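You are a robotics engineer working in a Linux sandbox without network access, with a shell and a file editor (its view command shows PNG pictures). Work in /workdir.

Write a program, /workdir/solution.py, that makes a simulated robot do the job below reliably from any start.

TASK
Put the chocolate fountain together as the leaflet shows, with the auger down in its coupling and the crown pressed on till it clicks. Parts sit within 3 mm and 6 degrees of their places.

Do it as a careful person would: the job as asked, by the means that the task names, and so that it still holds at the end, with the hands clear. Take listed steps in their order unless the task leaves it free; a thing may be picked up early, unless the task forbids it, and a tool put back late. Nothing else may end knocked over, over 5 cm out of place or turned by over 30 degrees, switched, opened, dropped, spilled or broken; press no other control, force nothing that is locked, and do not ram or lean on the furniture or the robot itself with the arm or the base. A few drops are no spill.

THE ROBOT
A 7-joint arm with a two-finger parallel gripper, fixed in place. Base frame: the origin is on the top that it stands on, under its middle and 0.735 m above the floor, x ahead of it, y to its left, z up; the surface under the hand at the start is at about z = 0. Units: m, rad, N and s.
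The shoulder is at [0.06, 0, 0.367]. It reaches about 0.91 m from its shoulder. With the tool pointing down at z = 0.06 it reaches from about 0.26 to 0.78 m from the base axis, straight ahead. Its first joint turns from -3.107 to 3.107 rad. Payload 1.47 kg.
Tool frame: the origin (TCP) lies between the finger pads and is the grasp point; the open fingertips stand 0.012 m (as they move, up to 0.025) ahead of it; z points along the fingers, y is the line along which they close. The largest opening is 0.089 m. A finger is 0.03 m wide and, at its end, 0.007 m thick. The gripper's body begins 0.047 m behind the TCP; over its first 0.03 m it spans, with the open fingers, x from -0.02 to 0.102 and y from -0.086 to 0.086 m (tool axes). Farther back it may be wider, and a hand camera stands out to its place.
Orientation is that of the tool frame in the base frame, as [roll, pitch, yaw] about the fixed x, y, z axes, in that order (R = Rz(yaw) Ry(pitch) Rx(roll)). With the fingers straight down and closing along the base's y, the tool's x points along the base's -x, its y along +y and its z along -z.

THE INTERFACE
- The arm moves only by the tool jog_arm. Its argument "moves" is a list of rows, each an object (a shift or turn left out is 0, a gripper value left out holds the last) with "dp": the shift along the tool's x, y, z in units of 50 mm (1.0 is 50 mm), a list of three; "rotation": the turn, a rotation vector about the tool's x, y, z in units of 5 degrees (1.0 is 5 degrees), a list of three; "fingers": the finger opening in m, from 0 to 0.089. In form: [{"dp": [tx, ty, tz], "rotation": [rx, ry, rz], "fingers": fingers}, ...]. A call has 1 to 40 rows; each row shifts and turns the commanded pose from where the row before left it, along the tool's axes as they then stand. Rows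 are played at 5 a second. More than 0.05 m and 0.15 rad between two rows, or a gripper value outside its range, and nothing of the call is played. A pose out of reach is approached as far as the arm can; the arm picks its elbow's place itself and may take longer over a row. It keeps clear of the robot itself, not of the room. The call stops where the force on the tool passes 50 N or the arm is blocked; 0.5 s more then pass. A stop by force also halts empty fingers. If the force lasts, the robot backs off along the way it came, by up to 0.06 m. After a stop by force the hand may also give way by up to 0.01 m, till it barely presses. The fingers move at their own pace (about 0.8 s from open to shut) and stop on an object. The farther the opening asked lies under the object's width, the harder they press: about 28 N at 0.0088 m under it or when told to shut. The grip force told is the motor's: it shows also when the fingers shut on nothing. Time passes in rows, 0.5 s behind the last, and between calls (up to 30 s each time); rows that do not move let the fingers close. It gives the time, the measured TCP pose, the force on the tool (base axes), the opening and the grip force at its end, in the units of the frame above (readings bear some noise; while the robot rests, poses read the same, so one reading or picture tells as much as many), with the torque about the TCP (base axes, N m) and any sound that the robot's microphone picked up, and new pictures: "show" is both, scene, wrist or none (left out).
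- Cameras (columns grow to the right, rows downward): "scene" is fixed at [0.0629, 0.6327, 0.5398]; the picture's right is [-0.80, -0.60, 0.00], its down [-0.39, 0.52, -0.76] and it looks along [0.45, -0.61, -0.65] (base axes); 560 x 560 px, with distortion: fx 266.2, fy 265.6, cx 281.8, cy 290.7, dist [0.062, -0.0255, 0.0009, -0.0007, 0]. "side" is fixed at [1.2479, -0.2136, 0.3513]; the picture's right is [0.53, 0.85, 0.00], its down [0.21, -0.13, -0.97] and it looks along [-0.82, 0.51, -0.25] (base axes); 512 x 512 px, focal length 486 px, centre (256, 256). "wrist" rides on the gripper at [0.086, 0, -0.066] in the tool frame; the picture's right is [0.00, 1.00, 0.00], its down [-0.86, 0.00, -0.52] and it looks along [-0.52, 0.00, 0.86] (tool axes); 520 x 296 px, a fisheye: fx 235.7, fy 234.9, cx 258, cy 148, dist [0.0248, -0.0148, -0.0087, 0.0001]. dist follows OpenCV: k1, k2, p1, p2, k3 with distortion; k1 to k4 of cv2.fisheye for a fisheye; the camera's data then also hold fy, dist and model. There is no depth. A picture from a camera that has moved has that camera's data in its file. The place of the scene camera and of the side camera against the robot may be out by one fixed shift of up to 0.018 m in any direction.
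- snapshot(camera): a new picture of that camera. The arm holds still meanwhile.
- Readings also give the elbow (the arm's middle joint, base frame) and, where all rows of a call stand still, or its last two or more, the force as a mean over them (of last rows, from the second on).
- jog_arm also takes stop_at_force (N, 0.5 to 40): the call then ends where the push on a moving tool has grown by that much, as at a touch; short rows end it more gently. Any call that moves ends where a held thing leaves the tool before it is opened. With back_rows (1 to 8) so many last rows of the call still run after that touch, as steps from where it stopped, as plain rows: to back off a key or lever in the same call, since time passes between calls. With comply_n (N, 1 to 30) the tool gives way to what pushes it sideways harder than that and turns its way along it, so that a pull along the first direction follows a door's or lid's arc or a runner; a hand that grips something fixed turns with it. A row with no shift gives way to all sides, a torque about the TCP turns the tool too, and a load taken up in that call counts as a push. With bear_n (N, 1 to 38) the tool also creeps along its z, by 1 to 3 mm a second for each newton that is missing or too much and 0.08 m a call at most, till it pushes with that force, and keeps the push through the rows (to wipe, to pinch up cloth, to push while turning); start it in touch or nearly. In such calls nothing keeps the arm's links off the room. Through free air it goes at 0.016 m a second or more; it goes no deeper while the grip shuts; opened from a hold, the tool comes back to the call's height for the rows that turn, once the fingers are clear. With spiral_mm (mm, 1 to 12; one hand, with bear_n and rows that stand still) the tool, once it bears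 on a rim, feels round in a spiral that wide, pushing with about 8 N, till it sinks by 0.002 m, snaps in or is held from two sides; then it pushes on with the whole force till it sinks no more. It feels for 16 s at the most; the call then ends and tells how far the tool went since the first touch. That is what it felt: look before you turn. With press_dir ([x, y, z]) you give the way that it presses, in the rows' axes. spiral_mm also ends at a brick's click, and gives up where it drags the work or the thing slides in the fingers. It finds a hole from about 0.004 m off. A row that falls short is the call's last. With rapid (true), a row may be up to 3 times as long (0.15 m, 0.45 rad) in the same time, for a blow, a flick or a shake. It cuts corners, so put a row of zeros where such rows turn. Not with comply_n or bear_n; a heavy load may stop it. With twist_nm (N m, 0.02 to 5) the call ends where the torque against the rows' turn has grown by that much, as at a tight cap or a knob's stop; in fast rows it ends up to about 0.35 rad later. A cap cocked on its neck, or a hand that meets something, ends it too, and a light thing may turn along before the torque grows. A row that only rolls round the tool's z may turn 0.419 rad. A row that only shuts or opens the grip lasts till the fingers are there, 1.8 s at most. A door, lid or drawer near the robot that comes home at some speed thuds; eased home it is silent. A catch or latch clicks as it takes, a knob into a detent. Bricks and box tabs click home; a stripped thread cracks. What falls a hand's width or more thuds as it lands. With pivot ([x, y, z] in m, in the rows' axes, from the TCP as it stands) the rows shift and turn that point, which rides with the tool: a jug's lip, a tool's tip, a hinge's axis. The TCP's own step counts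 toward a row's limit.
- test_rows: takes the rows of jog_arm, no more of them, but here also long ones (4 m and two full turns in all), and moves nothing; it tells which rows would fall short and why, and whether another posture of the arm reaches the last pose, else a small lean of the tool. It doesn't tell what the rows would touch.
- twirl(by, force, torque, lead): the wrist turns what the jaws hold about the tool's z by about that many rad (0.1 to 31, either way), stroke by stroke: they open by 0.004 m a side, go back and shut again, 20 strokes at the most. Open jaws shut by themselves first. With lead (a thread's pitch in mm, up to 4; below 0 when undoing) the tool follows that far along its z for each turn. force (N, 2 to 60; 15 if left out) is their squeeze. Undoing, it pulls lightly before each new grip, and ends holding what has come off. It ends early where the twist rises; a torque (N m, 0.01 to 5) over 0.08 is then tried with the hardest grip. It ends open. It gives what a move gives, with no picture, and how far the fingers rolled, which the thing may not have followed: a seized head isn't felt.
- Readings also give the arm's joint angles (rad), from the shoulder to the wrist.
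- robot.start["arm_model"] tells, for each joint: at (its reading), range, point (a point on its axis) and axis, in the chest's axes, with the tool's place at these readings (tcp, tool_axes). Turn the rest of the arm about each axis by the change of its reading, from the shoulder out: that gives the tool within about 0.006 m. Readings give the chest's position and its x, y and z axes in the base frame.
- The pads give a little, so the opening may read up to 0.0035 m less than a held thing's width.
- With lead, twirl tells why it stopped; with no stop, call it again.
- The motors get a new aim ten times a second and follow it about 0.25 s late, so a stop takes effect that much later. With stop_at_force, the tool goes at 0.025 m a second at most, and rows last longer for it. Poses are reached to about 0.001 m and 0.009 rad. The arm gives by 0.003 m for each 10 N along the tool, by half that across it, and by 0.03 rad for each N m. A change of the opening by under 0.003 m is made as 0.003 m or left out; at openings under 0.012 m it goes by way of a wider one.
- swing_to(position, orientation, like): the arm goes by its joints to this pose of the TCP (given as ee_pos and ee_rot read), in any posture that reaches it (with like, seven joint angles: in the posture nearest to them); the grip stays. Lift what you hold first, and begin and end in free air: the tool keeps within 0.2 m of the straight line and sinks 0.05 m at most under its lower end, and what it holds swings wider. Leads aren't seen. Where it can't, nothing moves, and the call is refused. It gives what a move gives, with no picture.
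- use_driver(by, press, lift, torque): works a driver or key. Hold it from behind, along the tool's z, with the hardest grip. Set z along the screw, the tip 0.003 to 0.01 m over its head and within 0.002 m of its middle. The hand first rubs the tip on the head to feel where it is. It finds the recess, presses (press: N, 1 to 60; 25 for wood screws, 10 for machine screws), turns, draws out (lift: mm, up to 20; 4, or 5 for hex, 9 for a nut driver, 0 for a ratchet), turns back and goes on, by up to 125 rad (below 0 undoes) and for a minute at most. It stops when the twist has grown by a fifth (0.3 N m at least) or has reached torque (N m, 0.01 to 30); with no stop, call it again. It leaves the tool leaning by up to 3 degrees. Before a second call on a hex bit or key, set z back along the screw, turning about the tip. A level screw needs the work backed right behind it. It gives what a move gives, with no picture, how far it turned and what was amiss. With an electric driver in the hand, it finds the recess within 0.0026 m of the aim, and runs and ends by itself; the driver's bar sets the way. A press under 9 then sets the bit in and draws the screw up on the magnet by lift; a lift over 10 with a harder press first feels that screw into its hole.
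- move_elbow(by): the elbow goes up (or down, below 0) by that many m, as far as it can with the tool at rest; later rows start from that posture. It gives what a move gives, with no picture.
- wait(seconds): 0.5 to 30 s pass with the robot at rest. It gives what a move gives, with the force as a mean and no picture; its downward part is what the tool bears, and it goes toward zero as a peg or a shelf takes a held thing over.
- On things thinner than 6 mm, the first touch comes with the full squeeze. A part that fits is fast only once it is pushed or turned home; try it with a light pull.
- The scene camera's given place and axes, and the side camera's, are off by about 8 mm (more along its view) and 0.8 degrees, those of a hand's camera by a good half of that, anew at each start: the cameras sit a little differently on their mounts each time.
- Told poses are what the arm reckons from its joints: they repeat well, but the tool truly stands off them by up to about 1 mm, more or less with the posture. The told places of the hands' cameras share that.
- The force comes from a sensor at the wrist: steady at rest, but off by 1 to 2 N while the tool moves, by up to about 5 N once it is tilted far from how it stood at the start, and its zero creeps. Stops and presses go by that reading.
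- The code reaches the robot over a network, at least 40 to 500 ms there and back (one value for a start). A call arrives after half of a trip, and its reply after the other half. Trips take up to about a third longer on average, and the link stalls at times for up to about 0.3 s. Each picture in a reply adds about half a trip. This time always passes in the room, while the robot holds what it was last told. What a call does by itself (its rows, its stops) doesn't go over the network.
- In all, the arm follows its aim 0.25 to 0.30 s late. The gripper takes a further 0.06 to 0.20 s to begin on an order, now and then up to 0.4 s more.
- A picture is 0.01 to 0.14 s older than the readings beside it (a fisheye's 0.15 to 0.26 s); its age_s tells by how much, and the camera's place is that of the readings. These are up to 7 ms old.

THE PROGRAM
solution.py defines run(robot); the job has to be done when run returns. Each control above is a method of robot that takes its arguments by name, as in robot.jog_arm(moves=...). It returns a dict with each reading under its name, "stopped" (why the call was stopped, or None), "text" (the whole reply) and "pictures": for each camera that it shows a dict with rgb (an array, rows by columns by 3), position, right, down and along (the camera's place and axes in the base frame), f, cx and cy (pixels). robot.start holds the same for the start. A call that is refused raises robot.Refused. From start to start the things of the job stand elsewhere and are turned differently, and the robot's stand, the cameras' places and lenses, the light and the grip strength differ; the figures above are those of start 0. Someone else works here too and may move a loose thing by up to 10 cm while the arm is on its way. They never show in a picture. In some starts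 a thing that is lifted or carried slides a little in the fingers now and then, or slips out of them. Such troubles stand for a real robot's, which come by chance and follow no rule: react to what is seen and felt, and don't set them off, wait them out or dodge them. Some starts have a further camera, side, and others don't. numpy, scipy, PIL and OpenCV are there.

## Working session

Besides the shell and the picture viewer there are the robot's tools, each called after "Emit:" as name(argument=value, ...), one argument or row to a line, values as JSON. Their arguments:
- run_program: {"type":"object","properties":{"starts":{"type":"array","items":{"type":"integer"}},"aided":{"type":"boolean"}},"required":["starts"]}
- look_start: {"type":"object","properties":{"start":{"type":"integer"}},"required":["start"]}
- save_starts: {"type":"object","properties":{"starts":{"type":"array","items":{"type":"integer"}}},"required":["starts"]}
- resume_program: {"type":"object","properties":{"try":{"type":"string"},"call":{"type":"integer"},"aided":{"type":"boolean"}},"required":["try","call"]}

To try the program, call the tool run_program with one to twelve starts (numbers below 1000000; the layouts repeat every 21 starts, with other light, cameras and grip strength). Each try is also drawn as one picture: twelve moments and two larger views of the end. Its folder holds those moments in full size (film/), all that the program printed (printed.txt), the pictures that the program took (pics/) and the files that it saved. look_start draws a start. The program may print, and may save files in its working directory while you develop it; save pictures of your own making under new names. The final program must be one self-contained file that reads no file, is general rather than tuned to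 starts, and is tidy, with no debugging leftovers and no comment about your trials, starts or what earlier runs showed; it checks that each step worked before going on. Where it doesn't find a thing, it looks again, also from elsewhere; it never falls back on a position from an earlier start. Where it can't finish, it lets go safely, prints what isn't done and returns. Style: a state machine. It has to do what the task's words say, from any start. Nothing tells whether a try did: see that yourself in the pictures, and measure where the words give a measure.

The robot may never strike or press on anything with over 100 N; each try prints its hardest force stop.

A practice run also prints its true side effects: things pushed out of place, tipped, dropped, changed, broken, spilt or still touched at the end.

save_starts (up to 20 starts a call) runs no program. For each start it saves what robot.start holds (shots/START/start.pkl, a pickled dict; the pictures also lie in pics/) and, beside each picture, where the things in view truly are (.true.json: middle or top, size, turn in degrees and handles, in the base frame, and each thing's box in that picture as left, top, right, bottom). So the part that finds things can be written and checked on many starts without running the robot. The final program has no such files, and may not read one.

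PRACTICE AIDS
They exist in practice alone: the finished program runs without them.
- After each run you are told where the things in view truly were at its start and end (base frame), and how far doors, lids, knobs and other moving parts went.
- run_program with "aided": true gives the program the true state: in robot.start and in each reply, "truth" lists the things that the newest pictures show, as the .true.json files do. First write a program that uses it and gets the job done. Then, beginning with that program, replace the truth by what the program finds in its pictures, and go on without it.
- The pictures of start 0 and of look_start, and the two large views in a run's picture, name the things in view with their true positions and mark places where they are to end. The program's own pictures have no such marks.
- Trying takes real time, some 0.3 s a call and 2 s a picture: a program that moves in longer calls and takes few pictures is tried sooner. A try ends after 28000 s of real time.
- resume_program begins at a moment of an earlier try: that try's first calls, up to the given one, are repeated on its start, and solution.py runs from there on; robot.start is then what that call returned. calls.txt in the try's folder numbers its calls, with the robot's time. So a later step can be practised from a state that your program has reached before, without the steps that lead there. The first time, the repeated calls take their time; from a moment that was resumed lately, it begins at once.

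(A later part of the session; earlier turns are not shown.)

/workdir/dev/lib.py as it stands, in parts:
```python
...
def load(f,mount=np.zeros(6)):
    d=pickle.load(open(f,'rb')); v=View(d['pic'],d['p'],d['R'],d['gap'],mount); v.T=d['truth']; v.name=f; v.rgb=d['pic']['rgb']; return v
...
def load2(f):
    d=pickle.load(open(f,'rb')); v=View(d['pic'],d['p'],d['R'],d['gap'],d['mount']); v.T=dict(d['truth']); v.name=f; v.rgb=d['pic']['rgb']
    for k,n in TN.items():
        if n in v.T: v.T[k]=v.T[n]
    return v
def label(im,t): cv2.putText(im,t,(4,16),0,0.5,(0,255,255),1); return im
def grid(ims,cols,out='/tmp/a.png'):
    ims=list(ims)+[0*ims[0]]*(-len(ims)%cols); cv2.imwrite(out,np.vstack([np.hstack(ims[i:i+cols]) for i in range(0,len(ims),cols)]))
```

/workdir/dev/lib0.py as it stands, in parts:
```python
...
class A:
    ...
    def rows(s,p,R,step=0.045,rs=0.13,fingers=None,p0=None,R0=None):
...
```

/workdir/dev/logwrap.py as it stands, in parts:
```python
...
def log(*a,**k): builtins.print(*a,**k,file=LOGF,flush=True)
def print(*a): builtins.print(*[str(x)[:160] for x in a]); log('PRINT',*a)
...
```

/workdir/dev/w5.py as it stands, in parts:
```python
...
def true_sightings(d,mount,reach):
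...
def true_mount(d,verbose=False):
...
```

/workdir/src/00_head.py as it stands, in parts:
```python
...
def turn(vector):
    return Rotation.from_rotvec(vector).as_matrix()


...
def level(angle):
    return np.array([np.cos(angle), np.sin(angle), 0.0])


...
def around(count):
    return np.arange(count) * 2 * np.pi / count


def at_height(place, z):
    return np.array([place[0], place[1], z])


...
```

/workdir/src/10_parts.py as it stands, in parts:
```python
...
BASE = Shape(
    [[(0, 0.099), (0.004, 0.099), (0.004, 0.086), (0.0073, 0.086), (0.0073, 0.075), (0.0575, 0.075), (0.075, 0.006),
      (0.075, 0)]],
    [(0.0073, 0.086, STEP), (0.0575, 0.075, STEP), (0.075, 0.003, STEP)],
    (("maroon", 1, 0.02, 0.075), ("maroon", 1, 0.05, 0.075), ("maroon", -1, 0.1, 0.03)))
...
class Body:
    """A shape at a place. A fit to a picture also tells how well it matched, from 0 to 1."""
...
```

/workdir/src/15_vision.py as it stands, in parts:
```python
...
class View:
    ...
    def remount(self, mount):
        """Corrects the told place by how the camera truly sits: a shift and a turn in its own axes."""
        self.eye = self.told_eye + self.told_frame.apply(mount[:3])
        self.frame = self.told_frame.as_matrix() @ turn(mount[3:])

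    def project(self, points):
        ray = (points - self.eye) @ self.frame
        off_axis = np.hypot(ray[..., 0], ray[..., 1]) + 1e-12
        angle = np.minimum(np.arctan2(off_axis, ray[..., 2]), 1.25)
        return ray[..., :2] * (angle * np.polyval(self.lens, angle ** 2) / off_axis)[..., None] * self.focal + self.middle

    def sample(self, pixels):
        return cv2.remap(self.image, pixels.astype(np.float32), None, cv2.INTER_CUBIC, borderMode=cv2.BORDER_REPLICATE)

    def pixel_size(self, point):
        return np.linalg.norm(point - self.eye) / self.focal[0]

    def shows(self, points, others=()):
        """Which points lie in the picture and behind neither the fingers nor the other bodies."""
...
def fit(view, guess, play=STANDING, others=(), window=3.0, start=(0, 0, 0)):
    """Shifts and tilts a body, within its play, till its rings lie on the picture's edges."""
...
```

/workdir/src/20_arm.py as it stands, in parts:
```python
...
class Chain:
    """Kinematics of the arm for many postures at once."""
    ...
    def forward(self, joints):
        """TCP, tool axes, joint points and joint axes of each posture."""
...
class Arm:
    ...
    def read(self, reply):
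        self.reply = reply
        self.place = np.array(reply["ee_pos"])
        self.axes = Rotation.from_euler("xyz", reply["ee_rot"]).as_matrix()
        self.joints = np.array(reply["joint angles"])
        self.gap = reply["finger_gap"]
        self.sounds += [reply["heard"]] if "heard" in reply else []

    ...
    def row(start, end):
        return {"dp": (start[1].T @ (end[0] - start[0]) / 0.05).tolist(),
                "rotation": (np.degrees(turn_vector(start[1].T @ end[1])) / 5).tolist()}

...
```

```bash
cd /workdir && export OMP_NUM_THREADS=1 && cat > dev/w7.py <<'E'
"""true 13-parameter mounts; base in near views"""
__name__='x'
exec(open('/workdir/dev/w5.py').read())
import re
chain=Chain(pickle.load(open('shots/0/start.pkl','rb')))
def joints_of(d):
    Q={}; q=None
    for l in open(d+'/log.txt'):
        m=re.match(r"  #(\d+) swing \((\[.*?\])",l)
        if m: q=eval(m[2])
        m=re.match(r"  #(\d+) snap",l)
        if m: Q[int(m[1])]=q
    return Q
for d in sorted(sum([glob.glob('runs/'+a) for a in sys.argv[1:]],[])):
    if not glob.glob(d+'/*see_fountain_basin.pkl'): continue
    Q=joints_of(d)
    m0=true_mount(d); S=true_sightings(d,m0,0.008)
    views=sorted({s[0] for s in S},key=lambda v:v.name)
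    for v in views:
        _,_,pts,ax=chain.forward(Q[int(v.name.split('/')[-1][:3])]); v.pts,v.ax=pts[0],ax[0]
    def run(kind):
        def err(x):
            for v in views:
                v.remount(x[:6]); e=x[6:]; w=e@v.ax
                if kind=='joints': v.eye=v.eye+(np.cross(v.ax,v.eye-v.pts)*e[:,None]).sum(0); v.frame=turn(w)@v.frame
                else: v.eye=v.place+turn(w)@(v.eye-v.place); v.frame=turn(w)@v.frame
            return np.concatenate([(v.project(p)-px)/np.hypot(0.4,0.0005/v.pixel_size(p)) for v,k,px,p in S]+[x[6:]/0.005])
        r=least_squares(err,np.r_[m0,np.zeros(7)],loss='cauchy',x_scale=0.001); e=err(r.x)
        return np.sqrt(np.mean(np.minimum(e[:-7]**2,4))),r.x
    r2,_=run('tcp'); r1,x=run('joints'); pickle.dump(x,open(d+'/true13.p','wb')); row=[]
    for v in views:
        if v.eye[2]<0.26:
            foot=at_height(v.T['base']['centre'],0); b=fit(v,Body(BASE,foot),(0.005,0.005,0.01,1e-6,1e-6)); row.append('%s %.2f'%(np.round((b.foot-foot)*1000,1).tolist(),b.match))
    print(d[5:],'rms %.2f tcp %.2f'%(r1,r2),np.round(x[6:]*1000).astype(int).tolist(),*row,flush=True)
E
(python dev/w7.py '017_*' > /tmp/f1.txt & python dev/w7.py '016_*' > /tmp/f2.txt; wait); cat /tmp/f1.txt /tmp/f2.txt
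```

```text
017_start21 rms 0.43 tcp 0.60 [3, -2, 1, 3, -9, -2, 0] [-0.3, 1.1, 1.8] 0.67 [-0.1, -1.0, 1.8] 0.64
017_start24 rms 0.50 tcp 0.58 [-2, 0, 2, 2, -2, 1, 0] [0.0, -0.3, 1.5] 0.74 [0.2, 0.8, 1.7] 0.75 [-0.0, -0.3, 1.7] 0.77
017_start26 rms 0.39 tcp 0.41 [0, 0, 0, 0, 0, -1, 0] [-0.3, 0.8, 1.4] 0.71 [0.2, -0.4, 0.9] 0.67 [-0.5, 0.8, 1.4] 0.69
017_start28 rms 0.41 tcp 0.46 [1, 1, -1, 0, -1, 0, 0] [0.2, 0.4, 1.5] 0.76 [0.4, -0.7, 1.6] 0.86 [-0.2, 0.4, 1.6] 0.80
017_start29 rms 0.47 tcp 0.52 [1, 0, 0, 1, 0, -1, 0] [-0.3, 0.6, 1.1] 0.74 [0.2, -0.5, 1.4] 0.70 [-0.1, 0.5, 1.1] 0.75
017_start30 rms 0.45 tcp 0.55 [0, 0, -1, -1, 0, 0, 0] [0.0, 0.5, 1.7] 0.80 [0.5, -0.6, 1.5] 0.78 [-0.2, 0.7, 1.7] 0.77
017_start33 rms 0.38 tcp 0.39 [0, -1, 0, 0, 0, -1, 0] [-0.1, -1.1, 1.8] 0.71 [0.3, 0.7, 1.8] 0.80 [-0.0, -1.1, 1.9] 0.71
017_start35 rms 0.46 tcp 0.48 [-1, -2, 0, 1, 2, 1, 0] [0.5, -0.4, 1.5] 0.81 [-0.0, 0.6, 1.8] 0.80 [0.4, -0.5, 1.5] 0.77
017_start38 rms 0.64 tcp 0.67 [2, 1, -1, 0, 0, 0, 0] [0.1, 0.5, 1.3] 0.79 [0.2, -0.6, 1.3] 0.78 [0.2, 0.6, 1.1] 0.76
017_start39 rms 0.31 tcp 0.32 [-2, 1, 2, -1, 0, 1, 0] [0.2, 0.3, -0.6] 0.65 [0.3, -0.6, 1.5] 0.77
017_start40 rms 0.54 tcp 0.62 [1, 0, 0, 1, 1, -1, 0] [-0.4, -0.8, 1.3] 0.74 [-0.1, 0.3, 0.9] 0.73 [-0.3, -0.9, 1.3] 0.69
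016_start13 rms 0.35 tcp 0.35 [0, -1, 0, 1, -1, 0, 0] [-0.1, -0.5, 1.3] 0.71 [0.0, 0.6, 1.9] 0.81
016_start14 rms 0.54 tcp 0.55 [0, 1, -1, 0, 0, -1, 0] [0.0, 0.8, 0.8] 0.71 [0.6, -0.3, 0.7] 0.73 [-0.0, 0.8, 1.3] 0.71 [0.8, -0.3, 0.5] 0.75
016_start15 rms 0.25 tcp 0.28 [1, 0, -1, 0, 0, 1, 0] [0.8, 0.7, 1.9] 0.81 [-0.1, -0.8, 1.8] 0.77 [0.7, 0.6, 1.8] 0.79 [-0.5, -0.8, 1.7] 0.76
016_start16 rms 0.54 tcp 0.65 [2, 0, -2, 1, 1, 0, 0] [-0.3, -0.8, 1.0] 0.72 [0.2, 0.0, 1.1] 0.69
016_start17 rms 0.44 tcp 0.48 [1, 1, -1, 0, -1, 0, 0] [-0.4, 0.1, 2.1] 0.76 [0.2, -0.4, 1.5] 0.73
016_start19 rms 0.48 tcp 0.52 [-2, -1, 0, 1, 0, 0, 0] [0.2, -0.5, -1.4] 0.66 [0.3, 0.7, 1.3] 0.74
016_start2 rms 0.40 tcp 0.46 [1, 0, -2, 0, 0, 1, 0] [-0.0, 0.4, 1.8] 0.79 [0.1, -0.9, 1.7] 0.79
016_start20 rms 0.25 tcp 0.38 [2, 1, -1, 0, 0, 0, 0] [-0.1, 0.5, 1.7] 0.76 [-0.2, -0.5, 1.7] 0.78 [-0.3, -0.3, 1.8] 0.81 [0.2, 0.2, 1.0] 0.70
016_start4 rms 0.35 tcp 0.52 [3, -1, 0, 1, 1, 1, 0] [-0.5, 0.5, 1.6] 0.74 [0.4, -0.3, 1.8] 0.73
016_start6 rms 0.53 tcp 0.53 [0, 0, 0, 0, 0, -1, 0] [0.2, -1.0, 0.7] 0.76 [0.2, 0.5, 1.0] 0.66
016_start7 rms 0.74 tcp 0.81 [2, 1, 0, -1, 0, -1, 0] [-0.1, 0.4, 0.8] 0.75 [0.3, -0.6, 1.1] 0.70
016_start8 rms 0.49 tcp 0.67 [2, -1, -1, -1, -1, 0, 0] [-0.4, 0.6, 1.9] 0.79 [0.2, -1.0, 1.7] 0.80
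```

```bash
cd /workdir && export OMP_NUM_THREADS=1 && cat dev/sub.py && cat > dev/w8.py <<'E'
exec(open('/workdir/dev/lib.py').read())
def tint(rgb):
    gains=np.ones(3)
    for _ in range(3):
        red,green,blue=np.moveaxis(np.log(cv2.GaussianBlur(rgb.astype(np.float32),(0,0),1.5)*gains+5),-1,0)
        tray=(red-green<-0.22)&(green>3.2)
        gains=gains*np.exp([-0.55-np.median((red-green)[tray]),0,-0.14-np.median((blue-green)[tray])])
    return gains,tray.mean()
def chroma(c):
    l=np.log(np.maximum(c,0)+5); return np.array([np.median(l[:,0]-l[:,1]),np.median(l[:,2]-l[:,1])])
A=[]
for d in sorted(glob.glob('runs/01[3-7]_*')):
    fs=sorted(glob.glob(d+'/*survey*.pkl'))
    if not fs: continue
    vs=[load2(f) for f in fs[:5]]; T=load2(fs[-1]).T
    g,share=tint(vs[0].rgb); g2,_=tint(vs[1].rgb)
    def col(points,g):
        out=[]
        for v in vs:
            s=v.shows(points)
            if s.any(): out.append(v.sample(v.project(points)[None])[0][s]*g)
        return chroma(np.vstack(out))
    ring=lambda c,r,z: np.array([at_height(c,z)+r*level(a) for a in around(24)])
    row=np.concatenate([col(p,x) for x in (1,g) for p in (ring(T['base']['centre'],0.035,0.075),ring(T['large']['centre'],0.045,0.016))]); A.append(row)
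    print(d[5:].ljust(12),g,g2,'%.3f'%share,row)
print(np.mean(A,0),np.std(A,0)*10)
E
python dev/w8.py
```

```text
def sub(p,pairs):
    s=open(p).read()
    for a,b in pairs:
        assert s.count(a)==1,(p,a,s.count(a))
        s=s.replace(a,b)
    open(p,'w').write(s)
def between(p,a,b,new):
    s=open(p).read(); i=s.index(a); j=s.index(b,i); open(p,'w').write(s[:i]+new+s[j:])
013_start0   [0.86 1.   0.95] [0.92 1.   0.97] 0.038 [ 0.69 -0.38  0.08 -0.14  0.55 -0.42 -0.06 -0.18]
013_start5   [0.91 1.   1.  ] [0.87 1.   0.99] 0.054 [ 0.65 -0.34  0.05 -0.12  0.57 -0.34 -0.04 -0.12]
014_start1   [1.01 1.   1.  ] [0.87 1.   1.01] 0.040 [ 0.6  -0.33  0.05 -0.17  0.61 -0.33  0.06 -0.17]
014_start18  [1.   1.   0.95] [0.89 1.   0.95] 0.034 [ 0.77 -0.37  0.08 -0.11  0.77 -0.41  0.08 -0.16]
014_start3   [0.9  1.   1.06] [0.73 1.   1.03] 0.046 [ 0.66 -0.39  0.1  -0.18  0.56 -0.35 -0.   -0.13]
014_start5   [0.91 1.   1.  ] [0.87 1.   0.99] 0.054 [ 0.66 -0.36  0.05 -0.13  0.57 -0.35 -0.04 -0.12]
015_start1   [1. 1. 1.] [0.88 1.   1.01] 0.040 [ 0.61 -0.33  0.04 -0.17  0.6  -0.33  0.04 -0.17]
015_start10  [0.98 1.   1.03] [0.85 1.   1.04] 0.028 [ 0.75 -0.44  0.07 -0.17  0.73 -0.42  0.05 -0.14]
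015_start11  [1.06 1.   1.02] [0.86 1.   1.03] 0.038 [ 0.6  -0.38  0.05 -0.17  0.65 -0.36  0.1  -0.15]
015_start12  [0.88 1.   0.99] [0.85 1.   0.96] 0.043 [ 0.78 -0.4   0.12 -0.14  0.67 -0.4  -0.   -0.14]
015_start18  [1.01 1.   0.95] [0.87 1.   0.95] 0.033 [ 0.77 -0.38  0.09 -0.12  0.79 -0.42  0.1  -0.17]
015_start4   [0.99 1.   1.  ] [0.95 1.   1.  ] 0.032 [ 0.71 -0.42  0.04 -0.15  0.7  -0.42  0.03 -0.15]
015_start8   [0.91 1.   0.97] [0.96 1.   0.99] 0.037 [ 0.69 -0.41  0.05 -0.17  0.6  -0.43 -0.04 -0.19]
015_start9   [0.91 1.   1.  ] [0.91 1.   0.93] 0.047 [ 0.73 -0.32  0.07 -0.1   0.65 -0.32 -0.02 -0.11]
016_start13  [1.03 1.   1.02] [0.89 1.   1.01] 0.038 [ 0.7  -0.43  0.04 -0.15  0.73 -0.41  0.07 -0.14]
016_start14  [0.84 1.   1.14] [0.83 1.   1.1 ] 0.048 [ 0.76 -0.48  0.15 -0.24  0.6  -0.38 -0.02 -0.11]
016_start15  [0.91 1.   1.  ] [0.9  1.   0.99] 0.046 [ 0.71 -0.38  0.06 -0.14  0.63 -0.38 -0.03 -0.14]
016_start16  [1.02 1.   0.93] [0.84 1.   0.94] 0.045 [ 0.63 -0.29  0.05 -0.1   0.65 -0.34  0.07 -0.17]
016_start17  [0.92 1.   1.01] [0.94 1.   1.02] 0.031 [ 0.7  -0.45  0.04 -0.17  0.63 -0.45 -0.04 -0.17]
016_start19  [1.01 1.   1.04] [0.9  1.   1.05] 0.040 [ 0.68 -0.42  0.13 -0.22  0.69 -0.4   0.14 -0.19]
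016_start2   [0.9  1.   1.04] [0.79 1.   1.06] 0.031 [ 0.74 -0.45  0.13 -0.2   0.64 -0.42  0.03 -0.16]
016_start20  [0.95 1.   0.99] [0.86 1.   0.99] 0.033 [ 0.71 -0.4   0.09 -0.15  0.67 -0.41  0.05 -0.16]
016_start4   [0.99 1.   1.  ] [0.95 1.   1.  ] 0.033 [ 0.67 -0.39  0.05 -0.16  0.66 -0.39  0.04 -0.16]
016_start6   [0.99 1.   1.04] [0.9  1.   1.01] 0.035 [ 0.73 -0.45  0.07 -0.15  0.71 -0.42  0.05 -0.12]
016_start7   [0.98 1.   0.98] [0.85 1.   0.98] 0.036 [ 0.65 -0.36  0.06 -0.14  0.63 -0.37  0.05 -0.15]
016_start8   [0.9  1.   0.97] [0.95 1.   0.99] 0.037 [ 0.69 -0.41  0.05 -0.17  0.6  -0.43 -0.04 -0.2 ]
017_start21  [0.92 1.   1.01] [0.88 1.   1.  ] 0.028 [ 0.68 -0.39  0.06 -0.15  0.6  -0.38 -0.02 -0.14]
017_start24  [0.98 1.   1.01] [0.8  1.   1.05] 0.044 [ 0.75 -0.41  0.12 -0.18  0.73 -0.4   0.09 -0.17]
017_start26  [0.9  1.   1.02] [0.89 1.   0.98] 0.053 [ 0.69 -0.37  0.04 -0.13  0.59 -0.35 -0.06 -0.11]
017_start28  [1.12 1.   0.94] [0.91 1.   0.95] 0.038 [ 0.63 -0.34  0.04 -0.11  0.74 -0.39  0.15 -0.17]
017_start29  [0.97 1.   0.93] [0.92 1.   0.94] 0.033 [ 0.61 -0.31  0.01 -0.1   0.58 -0.37 -0.02 -0.16]
017_start30  [0.89 1.   1.04] [0.91 1.   1.  ] 0.050 [ 0.66 -0.39  0.07 -0.17  0.55 -0.35 -0.04 -0.13]
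017_start33  [1.02 1.   0.98] [0.87 1.   0.98] 0.036 [ 0.71 -0.41  0.08 -0.14  0.72 -0.42  0.1  -0.16]
017_start35  [0.92 1.   0.98] [0.84 1.   0.95] 0.036 [ 0.75 -0.36  0.12 -0.12  0.67 -0.38  0.03 -0.15]
017_start38  [0.88 1.   0.98] [0.93 1.   0.96] 0.040 [ 0.58 -0.34  0.05 -0.13  0.46 -0.36 -0.07 -0.15]
017_start39  [0.95 1.   0.96] [0.95 1.   0.96] 0.039 [ 0.66 -0.36  0.08 -0.15  0.62 -0.39  0.03 -0.19]
017_start40  [1.14 1.   0.93] [0.88 1.   0.95] 0.038 [ 0.67 -0.32  0.05 -0.09  0.78 -0.37  0.17 -0.16]
017_start41  [0.73 1.   1.15] [0.75 1.   1.15] 0.029 [ 0.91 -0.55  0.29 -0.25  0.62 -0.45 -0.01 -0.12]
[ 0.69 -0.39  0.08 -0.15  0.64 -0.39  0.03 -0.15] [0.63 0.51 0.47 0.36 0.72 0.33 0.62 0.24]
```

Emit:
save_starts(
  starts=[100,101,102,103,104,105,106,107,108,109,110,111,112,113,114,115,116,117,118,119],
)

```text
shots/100: start.pkl, pics/000_scene.true.json, pics/000_wrist.true.json, pics/000_side.true.json
shots/101: start.pkl, pics/000_scene.true.json, pics/000_wrist.true.json, pics/000_side.true.json
shots/102: start.pkl, pics/000_scene.true.json, pics/000_wrist.true.json, pics/000_side.true.json
shots/103: start.pkl, pics/000_scene.true.json, pics/000_wrist.true.json, pics/000_side.true.json
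shots/104: start.pkl, pics/000_scene.true.json, pics/000_wrist.true.json, pics/000_side.true.json
shots/105: start.pkl, pics/000_scene.true.json, pics/000_wrist.true.json, pics/000_side.true.json
shots/106: start.pkl, pics/000_scene.true.json, pics/000_wrist.true.json, pics/000_side.true.json
shots/107: start.pkl, pics/000_scene.true.json, pics/000_wrist.true.json, pics/000_side.true.json
shots/108: start.pkl, pics/000_scene.true.json, pics/000_wrist.true.json, pics/000_side.true.json
shots/109: start.pkl, pics/000_scene.true.json, pics/000_wrist.true.json, pics/000_side.true.json
shots/110: start.pkl, pics/000_scene.true.json, pics/000_wrist.true.json, pics/000_side.true.json
shots/111: start.pkl, pics/000_scene.true.json, pics/000_wrist.true.json, pics/000_side.true.json
shots/112: start.pkl, pics/000_scene.true.json, pics/000_wrist.true.json, pics/000_side.true.json
shots/113: start.pkl, pics/000_scene.true.json, pics/000_wrist.true.json, pics/000_side.true.json
shots/114: start.pkl, pics/000_scene.true.json, pics/000_wrist.true.json, pics/000_side.true.json
shots/115: start.pkl, pics/000_scene.true.json, pics/000_wrist.true.json, pics/000_side.true.json
shots/116: start.pkl, pics/000_scene.true.json, pics/000_wrist.true.json, pics/000_side.true.json
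shots/117: start.pkl, pics/000_scene.true.json, pics/000_wrist.true.json, pics/000_side.true.json
shots/118: start.pkl, pics/000_scene.true.json, pics/000_wrist.true.json, pics/000_side.true.json
shots/119: start.pkl, pics/000_scene.true.json, pics/000_wrist.true.json, pics/000_side.true.json
```

```bash
cd /workdir && export OMP_NUM_THREADS=1 && cat > dev/w9.py <<'E'
exec(open('/workdir/dev/lib.py').read())
import os
ims=[];rows=[]
for s in sorted(map(int,os.listdir('shots'))):
    st=pickle.load(open(f'shots/{s}/start.pkl','rb')); rgb=st['pictures']['wrist']['rgb']
    l=np.log(cv2.GaussianBlur(rgb.astype(np.float32),(0,0),1.5)+5); rg,bg=l[...,0]-l[...,1],l[...,2]-l[...,1]
    f=np.zeros(rg.shape,bool); f[225:260,135:155]=1; f[225:260,360:380]=1
    rows.append((s,np.median(rg[f]),np.median(bg[f]),np.median(l[...,1][f])))
    ims.append(label(cv2.resize(rgb[:,:,::-1],None,fx=.5,fy=.5,interpolation=cv2.INTER_AREA).copy(),'%d %.2f %.2f'%rows[-1][:3]))
grid(ims,8)
r=np.array(rows); print(np.sort(r[:,1]),np.sort(r[:,2]),np.sort(r[:,3]))
E
python dev/w9.py
```

```text
[-0.05 -0.05 -0.04 -0.03 -0.02 -0.01  0.    0.01  0.01  0.01  0.01  0.02  0.03  0.03  0.03  0.03  0.04  0.05  0.05  0.05  0.05  0.06  0.06  0.07  0.07  0.08  0.08  0.08  0.08  0.08  0.09  0.09  0.09
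  0.09  0.09  0.1   0.1   0.11  0.11  0.11  0.12  0.12  0.12  0.12  0.12  0.12  0.13  0.13  0.13  0.15  0.15  0.16  0.16  0.17  0.18  0.19  0.19  0.19  0.22  0.24] [-0.27 -0.27 -0.23 -0.2  -0.2  -0.19 -0.19 -0.18 -0.18 -0.18 -0.18 -0.17 -0.17 -0.16 -0.16 -0.16 -0.15 -0.15 -0.15 -0.14 -0.14 -0.14 -0.14 -0.13 -0.12 -0.12 -0.12 -0.11 -0.11 -0.1  -0.1  -0.09 -0.09
 -0.08 -0.08 -0.08 -0.08 -0.08 -0.08 -0.08 -0.08 -0.07 -0.07 -0.07 -0.05 -0.05 -0.05 -0.05 -0.04 -0.04 -0.03 -0.02 -0.02 -0.01 -0.    0.    0.    0.01  0.01  0.05] [2.48 2.59 2.6  2.61 2.68 2.69 2.7  2.71 2.78 2.79 2.82 2.84 2.84 2.86 2.89 2.91 2.92 2.92 2.93 2.93 2.96 2.99 3.03 3.03 3.04 3.06 3.07 3.07 3.07 3.11 3.12 3.13 3.15 3.15 3.16 3.17 3.17 3.18 3.19
 3.21 3.22 3.22 3.23 3.24 3.26 3.26 3.26 3.28 3.3  3.32 3.34 3.34 3.35 3.36 3.44 3.44 3.46 3.48 3.53 3.56]
```

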